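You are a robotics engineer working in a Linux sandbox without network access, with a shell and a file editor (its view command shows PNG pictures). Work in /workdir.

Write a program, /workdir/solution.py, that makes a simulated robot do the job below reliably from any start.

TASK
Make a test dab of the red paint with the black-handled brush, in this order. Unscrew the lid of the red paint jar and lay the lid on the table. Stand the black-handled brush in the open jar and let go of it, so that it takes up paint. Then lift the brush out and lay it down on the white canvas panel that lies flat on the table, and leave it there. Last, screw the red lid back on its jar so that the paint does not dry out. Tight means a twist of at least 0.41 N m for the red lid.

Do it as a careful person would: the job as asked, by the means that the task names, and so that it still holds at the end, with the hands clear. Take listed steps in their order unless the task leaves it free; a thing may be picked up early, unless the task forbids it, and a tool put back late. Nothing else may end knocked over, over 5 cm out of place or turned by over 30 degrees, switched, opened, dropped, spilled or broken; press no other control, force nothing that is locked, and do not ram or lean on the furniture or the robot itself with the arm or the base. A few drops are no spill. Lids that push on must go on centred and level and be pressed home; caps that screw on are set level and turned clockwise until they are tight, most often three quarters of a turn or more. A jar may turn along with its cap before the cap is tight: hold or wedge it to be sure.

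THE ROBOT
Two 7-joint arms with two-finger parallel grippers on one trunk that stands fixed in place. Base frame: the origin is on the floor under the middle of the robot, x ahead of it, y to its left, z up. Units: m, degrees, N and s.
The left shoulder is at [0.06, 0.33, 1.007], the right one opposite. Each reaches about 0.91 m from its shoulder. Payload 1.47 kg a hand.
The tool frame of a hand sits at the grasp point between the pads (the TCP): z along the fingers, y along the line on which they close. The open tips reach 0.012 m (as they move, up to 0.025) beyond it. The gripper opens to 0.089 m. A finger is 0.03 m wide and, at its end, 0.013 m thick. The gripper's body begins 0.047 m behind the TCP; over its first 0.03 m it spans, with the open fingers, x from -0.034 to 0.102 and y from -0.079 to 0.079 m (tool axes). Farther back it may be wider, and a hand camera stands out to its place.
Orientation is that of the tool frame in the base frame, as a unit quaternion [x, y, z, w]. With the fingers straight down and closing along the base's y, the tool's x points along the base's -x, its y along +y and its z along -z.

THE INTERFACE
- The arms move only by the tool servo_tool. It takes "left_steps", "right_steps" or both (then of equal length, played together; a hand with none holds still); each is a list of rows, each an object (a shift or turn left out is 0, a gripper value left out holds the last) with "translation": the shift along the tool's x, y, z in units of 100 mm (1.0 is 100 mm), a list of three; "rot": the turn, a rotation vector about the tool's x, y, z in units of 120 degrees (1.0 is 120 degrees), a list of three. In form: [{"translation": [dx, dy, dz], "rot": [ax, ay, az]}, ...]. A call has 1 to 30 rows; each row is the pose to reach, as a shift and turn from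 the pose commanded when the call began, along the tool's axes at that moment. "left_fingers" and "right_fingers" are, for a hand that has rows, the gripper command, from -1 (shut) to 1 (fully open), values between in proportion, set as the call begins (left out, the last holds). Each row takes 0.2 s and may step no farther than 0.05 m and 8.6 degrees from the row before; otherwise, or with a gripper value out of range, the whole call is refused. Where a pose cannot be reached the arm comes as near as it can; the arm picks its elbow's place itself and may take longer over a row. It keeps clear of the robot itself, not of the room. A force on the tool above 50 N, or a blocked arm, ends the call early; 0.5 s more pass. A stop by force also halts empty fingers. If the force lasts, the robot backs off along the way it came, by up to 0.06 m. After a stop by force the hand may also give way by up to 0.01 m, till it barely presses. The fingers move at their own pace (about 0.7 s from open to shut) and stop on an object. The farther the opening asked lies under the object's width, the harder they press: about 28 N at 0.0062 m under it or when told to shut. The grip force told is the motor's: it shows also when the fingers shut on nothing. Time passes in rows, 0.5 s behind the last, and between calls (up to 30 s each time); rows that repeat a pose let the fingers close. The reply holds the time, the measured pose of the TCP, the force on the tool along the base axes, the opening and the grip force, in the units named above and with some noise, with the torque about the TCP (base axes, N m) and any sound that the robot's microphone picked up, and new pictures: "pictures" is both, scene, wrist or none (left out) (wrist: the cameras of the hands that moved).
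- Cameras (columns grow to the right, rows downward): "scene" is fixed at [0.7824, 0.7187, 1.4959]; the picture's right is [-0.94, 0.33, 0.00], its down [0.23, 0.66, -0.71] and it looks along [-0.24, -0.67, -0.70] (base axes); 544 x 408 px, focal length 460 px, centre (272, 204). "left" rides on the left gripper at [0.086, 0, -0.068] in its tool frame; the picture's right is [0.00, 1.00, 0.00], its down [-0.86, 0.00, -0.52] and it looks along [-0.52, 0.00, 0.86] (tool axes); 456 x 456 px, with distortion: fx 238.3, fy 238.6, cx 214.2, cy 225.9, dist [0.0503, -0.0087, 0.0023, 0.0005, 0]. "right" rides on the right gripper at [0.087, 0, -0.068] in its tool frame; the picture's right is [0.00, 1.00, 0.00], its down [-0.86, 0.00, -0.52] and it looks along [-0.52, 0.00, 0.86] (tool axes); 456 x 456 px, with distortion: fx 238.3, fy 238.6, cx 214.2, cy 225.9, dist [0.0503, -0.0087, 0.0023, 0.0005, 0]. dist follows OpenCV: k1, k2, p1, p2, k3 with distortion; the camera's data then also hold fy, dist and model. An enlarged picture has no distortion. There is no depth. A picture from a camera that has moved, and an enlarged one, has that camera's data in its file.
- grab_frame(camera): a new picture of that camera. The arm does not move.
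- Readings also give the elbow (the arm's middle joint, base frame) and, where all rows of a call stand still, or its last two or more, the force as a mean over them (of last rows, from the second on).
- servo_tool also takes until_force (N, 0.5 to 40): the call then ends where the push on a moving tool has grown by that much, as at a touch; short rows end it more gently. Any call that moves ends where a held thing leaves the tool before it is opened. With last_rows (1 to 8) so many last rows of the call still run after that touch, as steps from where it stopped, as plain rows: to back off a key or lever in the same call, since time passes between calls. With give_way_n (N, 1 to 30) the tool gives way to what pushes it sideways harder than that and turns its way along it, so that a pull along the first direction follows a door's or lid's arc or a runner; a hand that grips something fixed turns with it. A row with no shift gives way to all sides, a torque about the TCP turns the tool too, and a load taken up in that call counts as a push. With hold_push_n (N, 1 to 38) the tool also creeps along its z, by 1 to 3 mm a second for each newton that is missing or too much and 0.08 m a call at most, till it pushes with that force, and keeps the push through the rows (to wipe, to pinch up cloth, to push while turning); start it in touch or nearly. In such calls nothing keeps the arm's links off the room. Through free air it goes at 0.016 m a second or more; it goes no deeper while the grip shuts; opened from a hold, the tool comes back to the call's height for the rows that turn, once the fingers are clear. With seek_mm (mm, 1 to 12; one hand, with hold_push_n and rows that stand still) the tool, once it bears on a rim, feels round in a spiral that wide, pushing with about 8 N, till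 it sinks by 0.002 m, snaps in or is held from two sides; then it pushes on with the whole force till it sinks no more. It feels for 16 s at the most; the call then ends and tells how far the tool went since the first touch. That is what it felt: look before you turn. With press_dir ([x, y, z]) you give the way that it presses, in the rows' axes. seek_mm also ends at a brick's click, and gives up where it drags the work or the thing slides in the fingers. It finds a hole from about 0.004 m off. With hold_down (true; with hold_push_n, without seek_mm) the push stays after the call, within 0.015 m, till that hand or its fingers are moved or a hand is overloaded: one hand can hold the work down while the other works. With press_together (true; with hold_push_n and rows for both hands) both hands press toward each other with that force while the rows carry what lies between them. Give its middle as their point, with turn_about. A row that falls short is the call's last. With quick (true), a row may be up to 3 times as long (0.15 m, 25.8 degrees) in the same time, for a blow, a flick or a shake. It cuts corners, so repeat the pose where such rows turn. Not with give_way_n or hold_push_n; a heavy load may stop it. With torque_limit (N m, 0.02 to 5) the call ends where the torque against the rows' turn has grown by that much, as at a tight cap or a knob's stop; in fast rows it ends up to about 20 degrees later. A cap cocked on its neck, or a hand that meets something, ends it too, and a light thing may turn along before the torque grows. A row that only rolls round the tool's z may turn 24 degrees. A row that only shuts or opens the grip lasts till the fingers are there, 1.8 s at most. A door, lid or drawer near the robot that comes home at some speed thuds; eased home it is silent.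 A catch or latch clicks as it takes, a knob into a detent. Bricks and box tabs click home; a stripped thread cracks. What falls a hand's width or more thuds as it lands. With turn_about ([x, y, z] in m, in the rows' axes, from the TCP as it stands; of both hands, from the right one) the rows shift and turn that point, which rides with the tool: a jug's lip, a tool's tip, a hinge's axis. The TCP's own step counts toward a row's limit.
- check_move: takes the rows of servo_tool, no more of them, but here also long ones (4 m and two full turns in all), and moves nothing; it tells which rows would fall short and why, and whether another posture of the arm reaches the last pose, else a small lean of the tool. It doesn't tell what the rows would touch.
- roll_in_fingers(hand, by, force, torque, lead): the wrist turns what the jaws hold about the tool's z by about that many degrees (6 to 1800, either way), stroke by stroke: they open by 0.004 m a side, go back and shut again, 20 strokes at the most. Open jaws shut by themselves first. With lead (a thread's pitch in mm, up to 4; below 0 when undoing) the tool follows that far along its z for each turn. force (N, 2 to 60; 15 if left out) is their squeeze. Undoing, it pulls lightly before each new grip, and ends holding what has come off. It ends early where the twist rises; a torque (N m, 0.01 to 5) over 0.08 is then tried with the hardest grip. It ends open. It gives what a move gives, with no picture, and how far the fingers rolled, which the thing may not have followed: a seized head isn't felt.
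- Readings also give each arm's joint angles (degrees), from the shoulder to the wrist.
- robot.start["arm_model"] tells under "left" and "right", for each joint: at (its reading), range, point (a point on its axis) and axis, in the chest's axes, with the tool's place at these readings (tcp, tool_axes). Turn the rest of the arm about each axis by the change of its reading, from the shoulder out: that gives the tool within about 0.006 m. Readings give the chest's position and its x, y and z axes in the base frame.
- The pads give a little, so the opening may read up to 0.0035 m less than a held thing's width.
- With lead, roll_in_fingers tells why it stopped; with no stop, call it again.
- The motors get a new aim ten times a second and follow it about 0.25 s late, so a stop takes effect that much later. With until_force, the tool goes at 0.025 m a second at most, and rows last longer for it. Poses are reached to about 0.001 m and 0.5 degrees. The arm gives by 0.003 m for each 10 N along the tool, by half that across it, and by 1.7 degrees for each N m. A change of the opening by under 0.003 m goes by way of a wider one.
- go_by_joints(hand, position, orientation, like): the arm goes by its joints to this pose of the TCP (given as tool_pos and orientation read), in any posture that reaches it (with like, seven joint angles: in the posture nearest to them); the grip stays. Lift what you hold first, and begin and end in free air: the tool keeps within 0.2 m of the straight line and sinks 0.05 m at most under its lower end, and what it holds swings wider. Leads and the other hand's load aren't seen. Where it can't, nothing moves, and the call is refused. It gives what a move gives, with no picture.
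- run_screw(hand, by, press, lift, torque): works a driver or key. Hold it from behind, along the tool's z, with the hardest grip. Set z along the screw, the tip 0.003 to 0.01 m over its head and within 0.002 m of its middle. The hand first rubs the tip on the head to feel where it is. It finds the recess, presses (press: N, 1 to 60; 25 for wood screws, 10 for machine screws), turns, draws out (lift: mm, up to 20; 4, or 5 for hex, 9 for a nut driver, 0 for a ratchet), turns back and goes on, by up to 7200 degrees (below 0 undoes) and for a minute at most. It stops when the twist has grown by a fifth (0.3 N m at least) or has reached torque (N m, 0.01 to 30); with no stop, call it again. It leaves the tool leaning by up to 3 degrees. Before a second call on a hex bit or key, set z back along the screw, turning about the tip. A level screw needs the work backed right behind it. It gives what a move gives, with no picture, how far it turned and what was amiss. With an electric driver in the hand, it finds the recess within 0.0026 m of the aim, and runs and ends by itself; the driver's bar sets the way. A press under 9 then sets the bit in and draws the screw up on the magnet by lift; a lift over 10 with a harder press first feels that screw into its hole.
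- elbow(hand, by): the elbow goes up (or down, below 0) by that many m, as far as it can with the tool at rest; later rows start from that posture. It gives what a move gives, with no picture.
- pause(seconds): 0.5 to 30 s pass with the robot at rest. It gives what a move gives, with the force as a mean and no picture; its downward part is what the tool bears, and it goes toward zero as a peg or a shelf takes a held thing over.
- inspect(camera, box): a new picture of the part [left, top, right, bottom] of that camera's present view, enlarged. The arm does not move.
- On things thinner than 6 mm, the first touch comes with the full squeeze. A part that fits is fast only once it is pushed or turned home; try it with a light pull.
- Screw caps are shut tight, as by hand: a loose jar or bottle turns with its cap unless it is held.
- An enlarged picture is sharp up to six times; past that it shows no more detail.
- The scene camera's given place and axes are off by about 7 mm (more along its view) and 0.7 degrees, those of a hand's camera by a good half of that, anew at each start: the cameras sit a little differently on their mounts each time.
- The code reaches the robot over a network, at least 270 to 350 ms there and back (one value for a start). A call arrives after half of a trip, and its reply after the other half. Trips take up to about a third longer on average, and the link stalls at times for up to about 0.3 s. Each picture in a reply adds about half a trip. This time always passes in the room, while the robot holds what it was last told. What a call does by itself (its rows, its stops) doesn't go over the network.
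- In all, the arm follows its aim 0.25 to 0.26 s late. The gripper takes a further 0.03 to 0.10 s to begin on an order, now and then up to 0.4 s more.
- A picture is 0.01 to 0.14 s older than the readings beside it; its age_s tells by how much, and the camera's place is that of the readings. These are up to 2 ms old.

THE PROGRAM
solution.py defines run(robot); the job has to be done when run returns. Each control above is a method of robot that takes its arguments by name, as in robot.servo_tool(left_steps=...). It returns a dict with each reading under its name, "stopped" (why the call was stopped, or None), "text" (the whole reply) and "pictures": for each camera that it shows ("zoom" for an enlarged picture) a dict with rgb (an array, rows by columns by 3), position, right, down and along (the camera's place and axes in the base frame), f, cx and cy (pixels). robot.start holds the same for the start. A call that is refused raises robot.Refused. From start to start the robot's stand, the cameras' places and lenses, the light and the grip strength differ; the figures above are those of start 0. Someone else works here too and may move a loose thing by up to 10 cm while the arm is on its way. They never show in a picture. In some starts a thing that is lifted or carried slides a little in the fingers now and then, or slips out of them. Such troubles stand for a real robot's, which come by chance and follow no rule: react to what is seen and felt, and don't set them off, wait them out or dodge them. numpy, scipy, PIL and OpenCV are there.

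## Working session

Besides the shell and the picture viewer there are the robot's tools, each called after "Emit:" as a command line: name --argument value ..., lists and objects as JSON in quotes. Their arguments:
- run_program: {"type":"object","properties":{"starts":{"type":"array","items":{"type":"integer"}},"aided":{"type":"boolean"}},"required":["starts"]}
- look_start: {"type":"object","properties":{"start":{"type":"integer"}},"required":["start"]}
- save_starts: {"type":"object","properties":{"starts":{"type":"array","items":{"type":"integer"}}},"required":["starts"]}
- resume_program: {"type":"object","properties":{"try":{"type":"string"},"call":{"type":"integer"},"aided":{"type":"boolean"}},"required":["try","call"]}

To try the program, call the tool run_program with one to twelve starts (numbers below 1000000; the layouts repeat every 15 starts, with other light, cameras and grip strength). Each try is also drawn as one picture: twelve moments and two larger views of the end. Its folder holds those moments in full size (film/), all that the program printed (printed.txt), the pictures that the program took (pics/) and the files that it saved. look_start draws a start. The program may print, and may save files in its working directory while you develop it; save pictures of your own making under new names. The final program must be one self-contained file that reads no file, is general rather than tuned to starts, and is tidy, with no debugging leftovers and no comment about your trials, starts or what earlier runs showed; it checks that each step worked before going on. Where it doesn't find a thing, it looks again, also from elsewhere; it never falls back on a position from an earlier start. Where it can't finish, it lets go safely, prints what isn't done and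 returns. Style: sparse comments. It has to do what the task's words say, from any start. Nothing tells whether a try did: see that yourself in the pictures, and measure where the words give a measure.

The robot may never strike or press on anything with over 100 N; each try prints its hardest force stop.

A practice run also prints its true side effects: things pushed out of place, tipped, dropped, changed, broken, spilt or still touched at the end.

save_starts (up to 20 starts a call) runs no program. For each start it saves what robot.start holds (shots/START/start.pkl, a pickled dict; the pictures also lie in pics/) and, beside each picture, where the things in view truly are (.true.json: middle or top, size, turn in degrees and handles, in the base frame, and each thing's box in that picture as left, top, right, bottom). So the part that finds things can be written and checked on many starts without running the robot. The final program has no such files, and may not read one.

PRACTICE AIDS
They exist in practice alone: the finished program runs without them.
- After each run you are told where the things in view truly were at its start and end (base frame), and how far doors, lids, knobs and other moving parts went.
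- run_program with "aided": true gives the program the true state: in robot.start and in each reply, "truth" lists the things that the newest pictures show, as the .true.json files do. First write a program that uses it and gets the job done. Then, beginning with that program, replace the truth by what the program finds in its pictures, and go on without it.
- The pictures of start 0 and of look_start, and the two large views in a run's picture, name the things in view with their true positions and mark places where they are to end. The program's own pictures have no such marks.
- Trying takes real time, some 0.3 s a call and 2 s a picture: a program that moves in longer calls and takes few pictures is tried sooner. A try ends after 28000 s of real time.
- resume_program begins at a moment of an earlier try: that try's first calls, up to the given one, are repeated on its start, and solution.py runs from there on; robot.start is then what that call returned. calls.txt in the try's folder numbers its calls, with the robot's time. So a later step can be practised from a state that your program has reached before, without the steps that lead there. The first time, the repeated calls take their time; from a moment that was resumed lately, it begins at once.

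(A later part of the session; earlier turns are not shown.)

```bash
cd /workdir && cat dev/motion.py dev/vision.py
```

```text
"""Test dab of red paint: open the jar, dip the brush, lay it on the panel, close the jar."""
from collections import namedtuple
from functools import cached_property

import cv2
import numpy as np
from scipy import ndimage
from scipy.optimize import least_squares
from scipy.spatial.transform import Rotation as Rot

UP = np.array([0.0, 0.0, 1.0])
FLAT = np.array([1.0, 1.0, 0.0])

# Sizes of the things, in m.
JAR_HEIGHT, JAR_RADIUS, MOUTH_RADIUS = 0.062, 0.0275, 0.0243
LID_RADIUS, LID_HEIGHT, SHUT_HEIGHT = 0.0288, 0.012, 0.065
BRUSH_LENGTH, HEAD_LENGTH, BRUSH_RADIUS = 0.175, 0.045, 0.0032
REST_LEAN = 35.5
PANEL_SIZE, PANEL_HEIGHT = (0.254, 0.203), 0.004

FULL_GAP, FINGER_WIDTH = 0.0888, 0.03


class Trouble(Exception):
    """A step did not work; the message says what was seen or felt."""


def norm(v):
    return float(np.linalg.norm(v))


def unit(v):
    return np.asarray(v, float) / norm(v)


def sin(deg):
    return np.sin(np.radians(deg))


def cos(deg):
    return np.cos(np.radians(deg))


def heading(deg):
    return np.array([cos(deg), sin(deg), 0.0])


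def azimuth(v):
    return float(np.degrees(np.arctan2(v[1], v[0])))


def wrap(deg, middle=0.0):
    return middle + (deg - middle + 180) % 360 - 180


def lean(az, tilt):
    """Tool axes: the camera's side faces az, and the hand leans to that side by tilt."""
    x = heading(az) * cos(tilt) - UP * sin(tilt)
    z = -heading(az) * sin(tilt) - UP * cos(tilt)
    return np.column_stack([x, np.cross(z, x), z])


def tip_reach(gap):
    """How far the fingertips reach beyond the TCP at this opening."""
    return np.sqrt(0.055 ** 2 - (0.0355 - (FULL_GAP - gap) / 2) ** 2) - 0.030


def segment_distance(p, a, b):
    p, a, b = p * FLAT, a * FLAT, b * FLAT
    return norm(a + (b - a) * np.clip((p - a) @ (b - a) / ((b - a) @ (b - a)), 0, 1) - p)


class Hand:
    """One arm. A pose is (position, az, tilt), as in lean()."""

    def __init__(self, robot, name):
        self.robot, self.name = robot, name
        self.shoulder = np.array(robot.start["chest position"]) + [0.06, 0.33 if name == "left" else -0.33, 0]
        self.other = self.stopped = None
        self.read(robot.start)
        self.resync()

    def read(self, reply):
        n = self.name
        self.p = np.array(reply[n + "_tool_pos"])
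        self.R = Rot.from_quat(reply[n + "_orientation"]).as_matrix()
        self.gap = reply[n + "_finger_gap"]
        self.force = np.array(reply.get(n + "_mean force", reply[n + "_force"]))
        self.torque = np.array(reply[n + "_torque"])

    def resync(self):
        self.aim, self.aim_R = self.p, self.R

    def update(self, reply):
        for hand in (self, self.other):
            hand.read(reply)
            if norm(hand.aim - hand.p) > 0.004 + 0.0012 * norm(hand.force):
                hand.resync()

    def bearing(self, p):
        return azimuth(p - self.shoulder)

    def pose(self):
        az = wrap(azimuth(np.cross(UP, self.aim_R[:, 1])), self.bearing(self.aim))
        tilt = np.degrees(np.arctan2(-self.aim_R[:, 2] @ heading(az), -self.aim_R[2, 2]))
        return self.aim, az, float(tilt)

    def rows(self, poses):
        return [{"translation": (self.aim_R.T @ (p - self.aim) / 0.1).tolist(),
                 "rot": (Rot.from_matrix(self.aim_R.T @ lean(az, tilt)).as_rotvec(degrees=True) / 120).tolist()}
                for p, az, tilt in poses]

    def path(self, start, end, step, angle):
        (p0, az0, tilt0), (p1, az1, tilt1) = start, end
        az1 = wrap(az1, self.bearing(p1))
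        n = int(np.ceil(max(norm(p1 - p0) / step, np.hypot(az1 - az0, tilt1 - tilt0) / angle, 1e-6)))
        parts = np.arange(1, n + 1) / n
        if n > 2 and step > 0.01:
            parts = np.r_[0.3 / n, parts[:-1], 1 - 0.3 / n, 1]
        return [(p0 + (p1 - p0) * f, az0 + (az1 - az0) * f, tilt0 + (tilt1 - tilt0) * f) for f in parts]

    def play(self, poses, gap=None, **options):
        """Runs the poses; returns False if the arm stopped on the way."""
        while poses:
            count = next((i for i, (_, az, _) in enumerate(poses[:30]) if abs(wrap(az - self.pose()[1])) > 140), 30)
            part, poses = poses[:count], poses[count:]
            options[self.name + "_steps"] = self.rows(part)
            if gap is not None:
                options[self.name + "_fingers"] = float(2 * gap / FULL_GAP - 1)
            reply = self.robot.servo_tool(pictures="none", **options)
            self.aim, self.aim_R = part[-1][0], lean(*part[-1][1:])
            self.update(reply)
            self.stopped = reply["stopped"]
            log(self, reply)  #DEV
            if self.stopped or "hold_push_n" in options:
                self.resync()
            if self.stopped:
                return False
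        return True

    def go(self, p, az=None, tilt=None, step=0.04, **options):
        now = self.pose()
        end = (np.asarray(p), now[1] if az is None else az, now[2] if tilt is None else tilt)
        return self.play(self.path(now, end, step, 7.5), **options)

    def move(self, p, az=None, tilt=None, **options):
        """A move through free air that has to arrive."""
        _, az_now, tilt_now = self.pose()
        az, tilt = az_now if az is None else az, tilt_now if tilt is None else tilt
        for _ in range(2):
            if not self.go(p, az, tilt, **options):
                break
            if norm(self.p - p) < 0.004:
                return
            self.resync()
        raise Trouble(f"the {self.name} hand did not arrive ({self.stopped or 'out of reach'})")

    def rise(self, z):
        """Goes up to this height, and back a little if the arm is at full stretch."""
        if self.aim[2] > z - 0.002:
            return
        if not self.go(self.aim * FLAT + z * UP):
            raise Trouble(f"the {self.name} hand did not arrive ({self.stopped})")
        if self.p[2] < z - 0.004:
            self.move(self.p * FLAT + z * UP - 0.06 * heading(self.bearing(self.p)))

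    def settle(self, p, within=0.0009):
        for _ in range(3):
            if norm(p - self.p) < within:
                break
            self.aim = self.p + 0.3 * (self.aim - self.p) * (norm(p - self.p) < 0.0015)
            self.go(p)

    def wait(self, rows=4):
        return self.play([self.pose()] * rows)

    def grip(self, gap):
        self.play([self.pose()], gap=gap)

    def turn(self, axis, by, step=7.5, rise=0.0, **options):
        """Turns the hand about the upright line through the point axis."""
        p, az, tilt = self.pose()
        n = int(np.ceil(abs(by) / step))
        poses = [(axis + Rot.from_euler("z", by * f, degrees=True).apply(p - axis) + UP * rise * f, az + by * f, tilt)
                 for f in np.arange(1, n + 1) / n]
        return self.play(poses, **options)

    def swing(self, p, az, tilt, wrist):
        """Goes by the joints, into the elbow-up posture with these wrist angles."""
        sign = 1 if self.name == "right" else -1
        like = [sign * self.bearing(p), 15, 0, 100, *wrist]
        reply = self.robot.go_by_joints(hand=self.name, position=p.tolist(), like=like,
                                        orientation=Rot.from_matrix(lean(az, tilt)).as_quat().tolist())
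        self.aim, self.aim_R = p, lean(az, tilt)
        self.update(reply)
        log(self, reply)  #DEV
        if norm(self.p - p) > 0.012:
            raise Trouble(f"the {self.name} hand did not arrive ({reply['stopped']})")


Fit = namedtuple("Fit", "middle share tilt")
Place = namedtuple("Place", "middle yaw")


class View:
    """A picture without distortion, and where it was taken from."""

    def __init__(self, camera, picture, shift=0.0):
        self.camera = camera
        self.f, self.centre = picture["f"], np.array([picture["cx"], picture["cy"]]) - 0.5
        self.position = np.array(picture["position"]) + shift
        self.axes = Rot.from_matrix(np.column_stack([picture[k] for k in ("right", "down", "along")])).as_matrix()
        self.rgb = picture["rgb"].astype(np.float32)
        self.size = np.array(self.rgb.shape[1::-1])
        if "dist" in picture:
            lens = [np.array([[self.f, 0, self.centre[0]], [0, fy, self.centre[1]], [0, 0, 1]])
                    for fy in (picture["fy"], self.f)]
            maps = cv2.initUndistortRectifyMap(lens[0], np.array(picture["dist"]), None, lens[1],
                                               tuple(map(int, self.size)), cv2.CV_32FC1)
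            self.rgb = cv2.remap(self.rgb, *maps, cv2.INTER_LINEAR, borderMode=cv2.BORDER_REPLICATE)

    def project(self, points):
        local = (points - self.position) @ self.axes
        return self.centre + self.f * local[..., :2] / np.maximum(local[..., 2:], 1e-3)

    def ray(self, pixel):
        return unit(self.axes @ np.r_[(pixel - self.centre) / self.f, 1])

    def on_level(self, pixel, z):
        ray = self.ray(pixel)
        return self.position + ray * (z - self.position[2]) / min(ray[2], -0.01)

    def scale(self, point):
        """Pixels to a metre at this point."""
        return self.f / max((point - self.position) @ self.axes[:, 2], 1e-3)

    def shows(self, pixels, margin=1):
        return np.all((pixels >= margin) & (pixels <= self.size - 1 - margin), axis=-1)

    def sample(self, image, pixels):
        u, v = (pixels[..., i].astype(np.float32).reshape(-1, pixels.shape[-2]) for i in (0, 1))
        values = cv2.remap(image, u, v, cv2.INTER_LINEAR, borderMode=cv2.BORDER_REPLICATE)
        return values.reshape(pixels.shape[:-1] + image.shape[2:])

    @cached_property
    def balanced(self):
        """The colours, scaled so that the white table reads 1."""
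        pixels = self.rgb[::4, ::4].reshape(-1, 3)
        least = pixels.min(axis=1)
        return self.rgb / np.median(pixels[least >= np.percentile(least, 75)], axis=0)

    @cached_property
    def brightness(self):
        return self.balanced.mean(axis=2)

    @cached_property
    def redness(self):
        return self.balanced[..., 0] - self.balanced[..., 1:].mean(axis=2)

    def from_above(self, middle, half, step):
        """The level through middle as a map (rows along x, columns along y): points, colours, where it is in view."""
        line = np.arange(-half, half, step)
        points = middle + np.stack([*np.meshgrid(line, line, indexing="ij"), np.zeros((len(line),) * 2)], axis=-1)
        pixels = self.project(points)
        return points, self.sample(self.balanced, pixels), self.shows(pixels, 2)


def fit_outline(view, image, outline, guess, search, contrast):
    """Fits outline(params) -> (points, tangents, inner points) to where image falls off outward.

    Returns the params and the share of the outline that lies on such an edge."""
    params = np.array(guess, float)
    for span in (search, search / 2, 0.0025, 0.002):
        points, tangents, inner = outline(params)
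        scale = view.scale(points.mean(axis=0))
        pixels = view.project(points)
        normals = (view.project(points + 1e-4 * tangents) - pixels) @ [[0, 1], [-1, 0]]
        normals /= np.linalg.norm(normals, axis=1, keepdims=True) + 1e-9
        normals *= np.sign(np.sum(normals * (pixels - view.project(inner)), axis=1, keepdims=True))
        steps = np.arange(-span * scale - 3, span * scale + 3, 0.25)
        profiles = view.sample(image, pixels[:, None] + steps[:, None] * normals[:, None])
        fall = -ndimage.gaussian_filter1d(profiles, 5, axis=1, order=1, mode="nearest") * 16
        seen = (fall.max(axis=1) > contrast) & view.shows(pixels, 3)
        if seen.sum() < 12:
            return params, 0.0
        edges = pixels + steps[fall.argmax(axis=1), None] * normals

        def misses(trial):
            return np.sum((view.project(outline(trial)[0]) - edges) * normals, axis=1)[seen] / scale * 1000

        params = least_squares(misses, params, loss="cauchy", f_scale=max(0.8, span * 150), x_scale=0.001, max_nfev=25).x
    return params, np.sum(np.abs(misses(params)) < max(1.0, 1000 / scale)) / len(points)


def ring(count=90):
    return np.array([heading(a) for a in np.arange(count) * 360 / count])


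def fit_lid(view, middle, free=FLAT, hinges=(), search=0.008):
    """The lid's middle and its tilt about the hinges; free marks the coordinates that may differ from the guess."""
    out, free, hinges = ring(), np.eye(3)[np.array(free, bool)], np.reshape(hinges, (-1, 3))
    near = out @ (view.position - middle) > LID_RADIUS
    edge = out * LID_RADIUS + np.where(near, -0.46, 0.46)[:, None] * LID_HEIGHT * UP

    def tilt(params):
        return Rot.from_rotvec(params[len(free):] @ hinges / LID_RADIUS)

    def outline(params):
        centre = middle + params[:len(free)] @ free
        return centre + tilt(params).apply(edge), tilt(params).apply(np.cross(UP, out)), centre

    params, share = fit_outline(view, view.redness, outline, np.zeros(len(free) + len(hinges)), search, 0.12)
    return Fit(outline(params)[2], share, tilt(params).as_rotvec(degrees=True))


def fit_mouth(view, middle, search=0.01):
    """The middle of the open jar's mouth."""
    out = ring()

    def outline(params):
        centre = middle + np.r_[params, 0]
        return centre + out * MOUTH_RADIUS, np.cross(UP, out), centre

    params, share = fit_outline(view, np.minimum(view.redness - view.brightness, -0.45), outline, [0, 0], search, 0.07)
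    return Fit(outline(params)[2], share, np.zeros(3))


def red_patches(view, z=None):
    """Places of red patches about as wide as the lid, on the level z or else as far off as their size tells."""
    mask = cv2.morphologyEx((view.redness > 0.05 + 0.3 * view.brightness).astype(np.uint8), cv2.MORPH_OPEN, np.ones((3, 3)))
    places = []
    for contour in cv2.findContours(mask, cv2.RETR_EXTERNAL, cv2.CHAIN_APPROX_NONE)[0]:
        pixel, sides, _ = cv2.minAreaRect(contour)
        pixel, (narrow, wide) = np.array(pixel), np.sort(sides) + 1
        if narrow < max(6, 0.3 * wide):
            continue
        if z is None:
            ray = view.ray(pixel)
            places.append(view.position + ray * 2 * LID_RADIUS * view.f / wide / (ray @ view.axes[:, 2]))
        elif 0.03 < wide / view.scale(view.on_level(pixel, z)) < 0.09:
            places.append(view.on_level(pixel, z))
    return places


def fit_fingers(view, tcp, axes, gap):
    """How far the fingers seem to lie from where they are, along the tool's axes."""
    tip, side = tip_reach(gap) - 0.002, gap / 2
    edges = [((-0.009, side, tip), (0.009, side, tip)),
             ((-0.0145, side, tip - 0.005), (-0.0145, side, tip - 0.022)),
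             ((0.015, side + 0.0035, tip), (0.015, side + 0.006, tip)),
             ((0.015, side + 0.0073, tip - 0.003), (0.015, side + 0.0073, tip - 0.012))]
    points = np.vstack([np.linspace(a, b, 10) for a, b in edges])
    tangents = np.repeat([np.subtract(b, a) * 50 for a, b in edges], 10, axis=0)
    inner = np.tile([0, side + 0.003, tip - 0.012], (len(points), 1))
    points, tangents, inner = (np.vstack([a, a * [1, -1, 1]]) @ axes.T for a in (points, tangents, inner))
    return fit_outline(view, -view.brightness, lambda s: (tcp + axes @ s + points, tangents, tcp + axes @ s + inner),
                       np.zeros(3), 0.012, 0.15)


def thin_dark(light, width):
    """How much darker than their bright surroundings lines up to width pixels wide are (0 to 1)."""
    around = cv2.morphologyEx(light, cv2.MORPH_CLOSE, cv2.getStructuringElement(cv2.MORPH_ELLIPSE, (int(width) | 1,) * 2))
    return np.where(around > 0.4, 1 - light / np.maximum(around, 0.4), 0).astype(np.float32)


def find_lying_brush(view, near, half):
    """Middle of the black-handled brush on the level of near and the heading of its tip, or None."""
    step = max(0.001, 0.7 / view.scale(near))
    points, colours, seen = view.from_above(near, half, step)
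    shades = np.dstack([thin_dark(channel, 0.02 / step) * seen for channel in cv2.split(colours)])
    dark = shades.max(axis=2)
    labels, _ = ndimage.label(dark > 0.33, np.ones((3, 3)))
    found = []
    for label, box in enumerate(ndimage.find_objects(labels), 1):
        part = labels[box] == label
        if part.sum() * step ** 2 < 3e-4:
            continue
        spots, shade, weights = points[box][part], shades[box][part], dark[box][part] ** 3
        centre = np.average(spots, axis=0, weights=weights)
        spreads, axes = np.linalg.eigh(np.cov(spots[:, :2].T, aweights=weights))
        way = np.r_[axes[:, 1], 0]
        along = (spots - centre) @ way
        length, midway = np.ptp(along), (along.max() + along.min()) / 2
        if not 0.86 * BRUSH_LENGTH < length < 1.12 * BRUSH_LENGTH or spreads[0] > 0.004 ** 2:
            continue
        middle, along = centre + midway * way, along - midway
        handle = shade[np.abs(along) < 0.035].mean(axis=0)
        red, green, blue = handle = handle / handle.mean()
        black = abs(red - green) + max(blue - green, 0) < 0.14
        sides = [view.sample(view.balanced.min(axis=2), view.project(spots + side * np.cross(UP, way))) for side in (-0.014, 0.014)]
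        # The end with the bristles is the thicker and more colourful one.
        colour = np.ptp(shade - shade.mean(axis=1, keepdims=True) * handle, axis=1)
        ends = [sign * along > length / 2 - HEAD_LENGTH for sign in (1, -1)]
        front, back = (colour[end].mean() + end.mean() / 2 for end in ends)
        debug("brush?", middle, length, black, np.median(sides, axis=1).min(), max(colour[end].mean() for end in ends), front - back)  #DEV
        if black and np.median(sides, axis=1).min() > 0.45 and max(colour[end].mean() for end in ends) > 0.018:
            found.append(Place(middle, azimuth(way if front > back else -way)))
    return min(found, key=lambda brush: norm(brush.middle - near), default=None)


def standing_brush(jar, toward):
    """Tip and direction of a brush that rests in the jar, leaning toward that heading."""
    way = heading(toward) * sin(REST_LEAN) + UP * cos(REST_LEAN)
    on_rim = jar + JAR_HEIGHT * UP + (MOUTH_RADIUS - 0.0057) * heading(toward)
    return on_rim - way * (JAR_HEIGHT - 0.004) / way[2], way


def find_standing_brush(view, jar):
    """The heading toward which the brush leans out of the jar, or None."""
    dark = cv2.GaussianBlur(thin_dark(view.brightness, 0.02 * view.scale(jar + 0.1 * UP)), (0, 0), 1.5)
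    headings = np.arange(-180, 180, 1.0)
    along = np.linspace(0.085, 0.155, 30)[:, None]
    pixels = view.project(np.array([tip + along * way for tip, way in (standing_brush(jar, h) for h in headings)]))
    scores = ndimage.uniform_filter1d((view.sample(dark, pixels) * view.shows(pixels)).mean(axis=1), 5, mode="wrap")
    debug("standing", scores.max(), headings[scores.argmax()])  #DEV
    return headings[scores.argmax()] if scores.max() > 0.3 else None


def find_held_tip(view, tips, across):
    """Which of these places, listed from the fingers outward, is the held brush's tip; None unless the ground is bright."""
    pixels = view.project(tips[:, None] + np.linspace(-0.009, 0.009, 19)[:, None] * across)
    light = view.sample(view.balanced.min(axis=2), pixels)
    ground = np.minimum(light[:, 0], light[:, -1])
    bright = (ground > 0.4) & view.shows(pixels).all(axis=1)
    covered = ndimage.median_filter(light[:, 5:-5].min(axis=1) < 0.65 * ground, 5)
    end = len(tips) - np.argmax(covered[::-1])
    debug("held tip", end, covered[:end][bright[:end]].mean(), ground[max(end - 6, 0):end + 6].min())  #DEV
    if end == len(tips) or not bright[max(end - 6, 0):end + 6].all():
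        return None
    return end if covered[:end][bright[:end]].mean() > 0.6 else None


def find_panel(view, near, half):
    """Middle of the panel and the heading of its long side, or None."""
    step = 0.002
    points, colours, seen = view.from_above(near, half, step)
    colours = np.log(cv2.GaussianBlur(colours, (0, 0), 0.7) + 0.05)
    light, warmth = colours.mean(axis=2), colours[..., 0] - colours[..., 2]
    clear = ndimage.binary_erosion(seen & (colours.min(axis=2) > -0.9), iterations=3)
    maps = np.dstack([light, warmth, clear]).astype(np.float32)
    n = len(light)
    long, short = (int(round(side / step / 2)) for side in PANEL_SIZE)
    best = (0.0, None, None)
    for yaw in np.arange(-90, 90, 2.0):
        spin = cv2.getRotationMatrix2D((n / 2, n / 2), -yaw, 1)
        light, warmth, clear = np.moveaxis(cv2.warpAffine(maps, spin, (n, n)), 2, 0)
        sides = []
        for axis, away, length in ((0, long, short), (1, short, long)):
            before, after = (np.roll(light, k, axis) for k in (2, -2))
            seam = np.clip((np.minimum(before, after) - light) / 0.03, -1, 1)
            change = np.clip((np.roll(warmth, 2, axis) - np.roll(warmth, -2, axis)) / 0.03, -1, 1)
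            for sign in (1, -1):
                edge = ndimage.uniform_filter1d((seam + sign * change + 0.3) * (clear > 0.9), 2 * length, 1 - axis, mode="constant")
                sides.append(ndimage.shift(np.maximum(edge, 0), np.eye(2)[axis] * -sign * away, order=0))
        score = np.sqrt(sides).mean(axis=0) ** 2
        if score.max() > best[0]:
            best = (score.max(), cv2.invertAffineTransform(spin) @ [*np.unravel_index(score.argmax(), score.shape)[::-1], 1], yaw)
    score, place, yaw = best
    debug("panel", score)  #DEV
    return Place(points[0, 0] + step * np.r_[place[::-1], 0], yaw) if score > 0.87 else None
```

```bash
cd /workdir && sed -n 1,380p dev/job.py
```

```text
PSI = 75.0  # heading along which the right hand reaches for the jar
HOLD_TILT, TURN_TILT = -71.0, 14.0
FIRST_AZ, STROKE = PSI - 37.5, 75.0  # the left hand's room to turn above the right one
LID_DEPTH, LID_GAP = 0.0175, 0.068
JAR_REACH = 0.65  # from the left shoulder
SHUT_LEVEL = SHUT_HEIGHT - LID_HEIGHT / 2
PINCH_AT = 0.115  # from the brush's tip
PINCH_CORNER = np.array([-FINGER_WIDTH / 2, 0, tip_reach(2 * BRUSH_RADIUS)])
OVERVIEW = 0.21
TWIST = 0.58  # N m; well above the 0.41 that counts as tight
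ATTEMPTS = 5


def lid_pose(middle, az=PSI, above=0.0):
    return middle - LID_DEPTH * lean(az, TURN_TILT)[:, 2] + above * UP, az, TURN_TILT


def pose_for(point, in_tool, az, tilt):
    """The pose that brings a point which rides with the tool to this place."""
    return point - lean(az, tilt) @ in_tool, az, tilt


class Job:
    def __init__(self, robot):
        self.robot = robot
        self.left, self.right = Hand(robot, "left"), Hand(robot, "right")
        self.left.other, self.right.other = self.right, self.left
        self.table = self.left.p[2] - OVERVIEW
        self.camera_shift = np.zeros(3)
        self.chart = None
        self.jar = self.lid = self.brush = self.panel = None  # as last seen on the table
        self.brush_home = None  # where the brush lay with room round it
        self.lid_on_jar, self.lid_tilt = None, np.zeros(3)
        self.carried = None
        self.pinch, self.pinch_at, self.sag = PINCH_CORNER, PINCH_AT, 0.0
        self.jar_held = self.lid_loosened = False
        self.brush_picked = self.brush_in_jar = self.brush_wet = self.brush_laid = False

    # Looking

    def view_of(self, camera, picture):
        record(self, camera, picture)  #DEV
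        return View(camera, picture, -self.left.R @ self.camera_shift if camera == "left" else 0.0)

    def look(self, camera="left"):
        reply = self.robot.grab_frame(camera=camera)
        watch(reply)  #DEV
        return self.view_of(camera, reply["pictures"][camera])

    def close_up(self, view, point, size):
        pixel, half = view.project(point), size * view.scale(point) / 2
        if not view.shows(pixel, 8):
            return view
        box = np.r_[np.maximum(pixel - half, 0), np.minimum(pixel + half, view.size)].astype(int)
        reply = self.robot.inspect(camera=view.camera, box=box.tolist())
        return self.view_of(view.camera, reply["pictures"]["zoom"])

    def on_table(self, point, height=0.0):
        return point * FLAT + (self.table + height) * UP

    def red_things(self, view, near, height, other, other_height):
        """Places at this height worth a closer look, the likeliest first; the other red thing is left out."""
        near = self.on_table(near.middle, height)
        places = [near] + sorted(red_patches(view, near[2]), key=lambda place: norm(place - near))[:4]
        if other is None:
            return places
        known = self.on_table(other.middle, other_height)
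        return [place for place in places if norm(view.on_level(view.project(place), known[2]) - known) > 0.035]

    def see_shut_jar(self, view, near):
        """Works before the table's height is known: the lid's size tells how far off it is."""
        for place in red_patches(view)[:6]:
            close = self.close_up(view, place, 0.12)
            fit = fit_lid(close, place, np.ones(3))
            debug("shut jar?", place, fit.middle, fit.share)  #DEV
            if fit.share > 0.7:
                return Place(fit.middle - SHUT_LEVEL * UP, 0.0)
        return None

    def see_jar(self, view, near):
        for place in self.red_things(view, near, JAR_HEIGHT, self.lid, LID_HEIGHT):
            close = self.close_up(view, place, 0.11)
            lid, mouth = fit_lid(close, place, np.ones(3), np.eye(3)[:2]), fit_mouth(close, place)
            debug("jar?", place, lid.middle, lid.share, mouth.middle, mouth.share)  #DEV
            covered = lid.share > mouth.share and -0.012 < lid.middle[2] - place[2] < 0.015
            fit = lid if covered else mouth
            if fit.share > 0.65:
                self.lid_on_jar, self.lid_tilt = lid.middle if covered else None, fit.tilt
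                return Place(self.on_table(fit.middle), near.yaw)
        return None

    def see_jar_and_brush(self, view, near):
        """The jar, with the heading toward which the brush leans if it stands in it."""
        jar = self.see_jar(view, near)
        if jar is None:
            return None
        toward = find_standing_brush(view, jar.middle)
        self.brush_in_jar = toward is not None
        return Place(jar.middle, toward) if self.brush_in_jar else jar

    def see_lid(self, view, near):
        for place in self.red_things(view, near, LID_HEIGHT / 2, self.jar, JAR_HEIGHT):
            fit = fit_lid(self.close_up(view, place, 0.11), place)
            debug("lid?", place, fit.middle, fit.share)  #DEV
            if fit.share > 0.5:
                return Place(fit.middle, 0.0)
        return None

    def see_brush(self, view, near):
        return find_lying_brush(view, self.on_table(near.middle, BRUSH_RADIUS), 0.55 if view.camera == "scene" else 0.32)

    def see_panel(self, view, near):
        panel = find_panel(view, self.on_table(near.middle, PANEL_HEIGHT), 0.6 if view.camera == "scene" else 0.3)
        return panel and Place(panel.middle, wrap(2 * panel.yaw, 2 * near.yaw) / 2)

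    def search(self, what, see, last):
        """Looks down on the last known place, on where the scene camera shows the thing, and then all around."""
        shoulder = self.left.shoulder
        centre = last or self.jar or Place(shoulder + 0.62 * heading(-20), 0.0)

        def places():
            if last:
                yield last
            hint = see(self.look("scene"), centre)
            if hint:
                yield hint
            for bearing, distance in ((-20, 0.62), (-45, 0.75), (-20, 0.82), (5, 0.62), (25, 0.6), (-10, 0.5), (-35, 0.55)):
                yield Place(shoulder + distance * heading(bearing), centre.yaw)

        for place in places():
            az = self.left.bearing(place.middle)
            distance = np.clip(norm((place.middle - shoulder) * FLAT) - 0.12, 0.38, 0.75)
            self.travel(self.on_table(shoulder + distance * heading(az), OVERVIEW), az, -35)
            found = see(self.look(), place)
            debug("search", what, place, found)  #DEV
            if found:
                return found
        raise Trouble(f"the {what} is nowhere to be seen")

    def close_in(self, what, see, place, viewpoint, **options):
        """Goes to viewpoint(place) and looks, till the thing is seen where it was expected."""
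        place = place or self.search(what, see, None)
        for _ in range(4):
            if what == "jar" and not self.jar_held:
                place = self.fetch_jar(place)
            self.travel(*viewpoint(place), **options)
            found = see(self.look(), place)
            debug("close_in", what, place, found)  #DEV
            if found and norm(found.middle - place.middle) < 0.012 and abs(wrap(found.yaw - place.yaw)) < 8:
                return found
            if self.jar_held:
                break
            place = found or self.search(what, see, place)
        raise Trouble(f"the {what} is not where it was seen")

    def look_at_jar(self):
        self.jar = self.close_in("jar", self.see_jar, self.jar,
                                 lambda jar: lid_pose(self.on_table(jar.middle, SHUT_LEVEL), above=0.05), gap=LID_GAP)

    def look_at_lid(self):
        def viewpoint(lid):
            # Near the jar, the hand has to lean away from it.
            away = (lid.middle - self.jar.middle) * FLAT
            near = norm(away) < (0.1 if away @ heading(PSI) > 0 else 0.16)
            return lid_pose(lid.middle, azimuth(away) if near else PSI, 0.068)

        last, self.lid = self.lid, None
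        self.lid = self.close_in("lid", self.see_lid, last, viewpoint, gap=LID_GAP)

    # Moving

    def travel(self, p, az, tilt, **options):
        """Takes the left hand to a pose, over whatever stands on the table."""
        left = self.left
        start, start_az, _ = left.pose()
        if norm((p - start) * FLAT) > 0.03 or abs(wrap(az - start_az)) > 50:
            clear = self.table + (0.19 if self.brush_in_jar else 0.12)
            left.rise(clear)
            if p[2] < clear - 0.003:
                left.move(p * FLAT + clear * UP, az, tilt, **options)
        left.move(p, az, tilt, **options)

    def touch_down(self, p, within, force=2.5):
        """Lowers the left hand till it touches; returns how far above p that was."""
        left = self.left
        left.move(p + within * UP, step=0.025)
        if left.go(p - within * UP, step=0.0025, until_force=force):
            raise Trouble("the hand felt nothing where it should have touched")
        debug("touch", left.p - p)  #DEV
        return left.p[2] - p[2]

    def has(self, thing):
        low, high = (0.051, 0.061) if thing == "lid" else (0.0008, 0.011)
        return low < self.left.gap < high

    def check_grip(self, thing):
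        if not self.has(thing):
            raise Trouble(f"the {thing} is not in the fingers (opening {self.left.gap * 1000:.0f} mm)")

    # Getting ready

    def survey(self):
        left = self.left
        az = left.bearing(left.p)
        left.swing(left.p, az, -20, [0, 60, 0])
        self.jar = self.search("jar with the red lid", self.see_shut_jar, None)
        self.table = self.jar.middle[2]
        above = self.jar.middle + OVERVIEW * UP - 0.03 * heading(left.bearing(self.jar.middle))
        self.travel(above, PSI, -15)
        self.chart = self.look()
        self.panel = self.see_panel(self.look("scene"), self.jar)
        self.calibrate(self.free_spot())

    def calibrate(self, spot):
        """Finds the hand camera's true place from the fingers in its picture, and the table's height by touch."""
        left, gap = self.left, 0.05
        corner = np.array([-FINGER_WIDTH / 2, 0, tip_reach(gap)])
        for az in (PSI, PSI + 30, PSI - 40):
            self.travel(*pose_for(spot + 0.04 * UP, corner, az, -25), gap=gap)
            self.camera_shift = np.zeros(3)
            shift, share = fit_fingers(self.close_up(self.look(), left.p + 0.01 * left.R[:, 2], 0.13), left.p, left.R, left.gap)
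            debug("fingers", shift, share)  #DEV
            if share > 0.8:
                self.camera_shift = shift
                break
        self.table += self.touch_down(pose_for(spot, corner, az, -25)[0], 0.03)
        debug("table", self.table)  #DEV
        left.rise(self.table + 0.12)

    def free_spot(self):
        """A place for the lid on bare table, on the side of the jar that the right hand does not need."""
        step = 0.003
        points, colours, seen = self.chart.from_above(self.on_table(self.jar.middle), 0.25, step)
        room = ndimage.distance_transform_edt(seen & (colours.min(axis=2) > 0.45)) * step

        def distance(point):
            return np.linalg.norm((points - point) * FLAT, axis=2)

        for thing, radius in ((self.panel, np.hypot(*PANEL_SIZE) / 2), (self.jar, 0.045)):
            if thing:
                room = np.minimum(room, distance(thing.middle) - radius)
        score = np.minimum(room, 0.085) - 0.1 * distance(self.jar.middle) - 0.05 * distance(self.left.shoulder)
        score[(points - self.jar.middle) @ heading(PSI) < 0.03] = -1
        best = np.unravel_index(score.argmax(), score.shape)
        debug("spot", points[best], room[best])  #DEV
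        if room[best] < 0.045:
            raise Trouble("there is no room for the lid beside the jar")
        return points[best]

    # The jar and its lid

    def hold_jar(self, watch):
        """The right hand takes the jar from the side; watch looks at the jar on the way."""
        right = self.right

        def grasp(back=0.0):
            return self.on_table(self.jar.middle, 0.027) - (0.013 + back) * lean(PSI, HOLD_TILT)[:, 2]

        self.jar_held = True
        right.swing(grasp(0.075) + 0.15 * UP - 0.06 * heading(PSI), PSI, HOLD_TILT, [125, 61, -150])
        watch()
        right.move(grasp(0.075), gap=FULL_GAP)
        watch()
        right.move(grasp(0.05))
        right.move(grasp(), until_force=5)
        right.settle(grasp())
        right.grip(0)
        if abs(right.gap - 2 * JAR_RADIUS) > 0.005:
            raise Trouble(f"the jar is not in the right hand (opening {right.gap * 1000:.0f} mm)")
        watch()

    def release_jar(self):
        right = self.right
        if not self.jar_held:
            return
        right.resync()
        right.grip(FULL_GAP)
        if right.p[2] < self.table + 0.1:
            right.move(right.aim - 0.075 * right.aim_R[:, 2], step=0.02)
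            right.move(right.aim - 0.06 * heading(PSI) + 0.15 * UP)
        self.jar_held = False
        right.swing(self.on_table(right.shoulder + 0.38 * heading(-25), 0.3), 90, 0, [0, 80, -115])

    def fetch_jar(self, jar):
        """Has the right hand slide the jar nearer if it stands beyond the left hand's reach; returns its place."""
        left, right = self.left, self.right
        if norm((jar.middle - left.shoulder) * FLAT) < JAR_REACH + 0.02:
            return jar
        self.jar = self.search("jar", self.see_jar, jar)
        goal = self.on_table(left.shoulder + JAR_REACH * heading(left.bearing(self.jar.middle)))
        self.retreat()
        self.hold_jar(lambda: None)
        start = right.p
        right.go(right.aim + 0.004 * UP)
        right.go(right.aim + goal - self.jar.middle, step=0.01, until_force=8)
        right.go(right.aim - 0.004 * UP)
        self.jar = Place(self.jar.middle + (right.p - start) * FLAT, jar.yaw)
        self.release_jar()
        return self.jar

    def lid_above_jar(self):
        """Where the lid sits on the held jar, seen from where the left hand is."""
        view, guess = self.look(), self.lid_on_jar
        fit = fit_lid(self.close_up(view, guess, 0.11), guess, np.ones(3), search=0.006)
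        debug("lid on jar", fit.middle, fit.share)  #DEV
        if fit.share < 0.65 or norm(fit.middle - guess) > 0.012:
            raise Trouble("the lid is not seen on the jar")
        self.lid_on_jar = fit.middle
        return fit.middle

    def grip_lid(self, az):
        """Takes a fresh, centred hold of the lid on the jar; returns its middle."""
        left = self.left
        left.grip(LID_GAP)
        left.move(*lid_pose(self.lid_on_jar, above=0.03))
        middle = self.lid_above_jar()
        left.move(*lid_pose(middle, az, 0.012))
        left.move(*lid_pose(middle, az), step=0.006, until_force=5)
        left.settle(lid_pose(middle, az)[0])
        left.grip(0)
        self.check_grip("lid")
        return middle

    def lid_comes_off(self):
        """Lifts bit by bit: a lid that still holds pulls on the jar and takes the right hand up with it."""
        left, right = self.left, self.right
        start, before = left.aim, right.p[2]
        for lift in (0.008, 0.015, 0.022):
            left.go(start + lift * UP, step=0.003)
            debug("pull", right.p[2] - before, left.force)  #DEV
            self.check_grip("lid")
            if right.p[2] - before > 0.002 or left.force[2] < -5:
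                left.go(start, step=0.004)
                return False
        return True

    def unscrew(self):
        left = self.left
        tight, may_be_free = True, self.lid_loosened
        for stroke in range(10):
            axis = self.grip_lid(FIRST_AZ)
            if stroke == 0 and may_be_free and self.lid_comes_off():
                break
            self.lid_loosened = True
            if tight:
                left.turn(axis, 30, step=2)
                left.turn(axis, STROKE - 30, rise=0.0006)
                tight = abs(left.torque[2]) > 0.3
                if tight and stroke:
                    raise Trouble("the lid does not loosen")
            else:
                left.turn(axis, STROKE, rise=0.0008, torque_limit=0.25)
            if (may_be_free or stroke >= 3) and self.lid_comes_off():
                break
        else:
            raise Trouble("the lid does not come off")
        self.carried, self.lid_on_jar = "lid", None

    def lift_off_lid(self):
        """Takes a loose lid that hangs askew on the rim by its two level sides."""
        left = self.left
        az = wrap(2 * (azimuth(self.lid_tilt) + 90), 2 * FIRST_AZ) / 2
        left.move(*lid_pose(self.lid_on_jar, az, 0.04))
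        left.move(*lid_pose(self.lid_on_jar, az), step=0.006, until_force=3)
        left.grip(0)
        self.check_grip("lid")
        self.carried, self.lid_on_jar = "lid", None
        left.move(left.aim + 0.035 * UP, step=0.01)

    def lay_lid(self):
        left = self.left
        spot = self.free_spot() + LID_HEIGHT / 2 * UP
        p, az, tilt = lid_pose(spot)
        left.rise(self.table + 0.095)
        left.move(p * FLAT + left.aim[2] * UP, az, tilt)
        self.check_grip("lid")
        self.touch_down(p, 0.016, 3)
        left.grip(LID_GAP)
```

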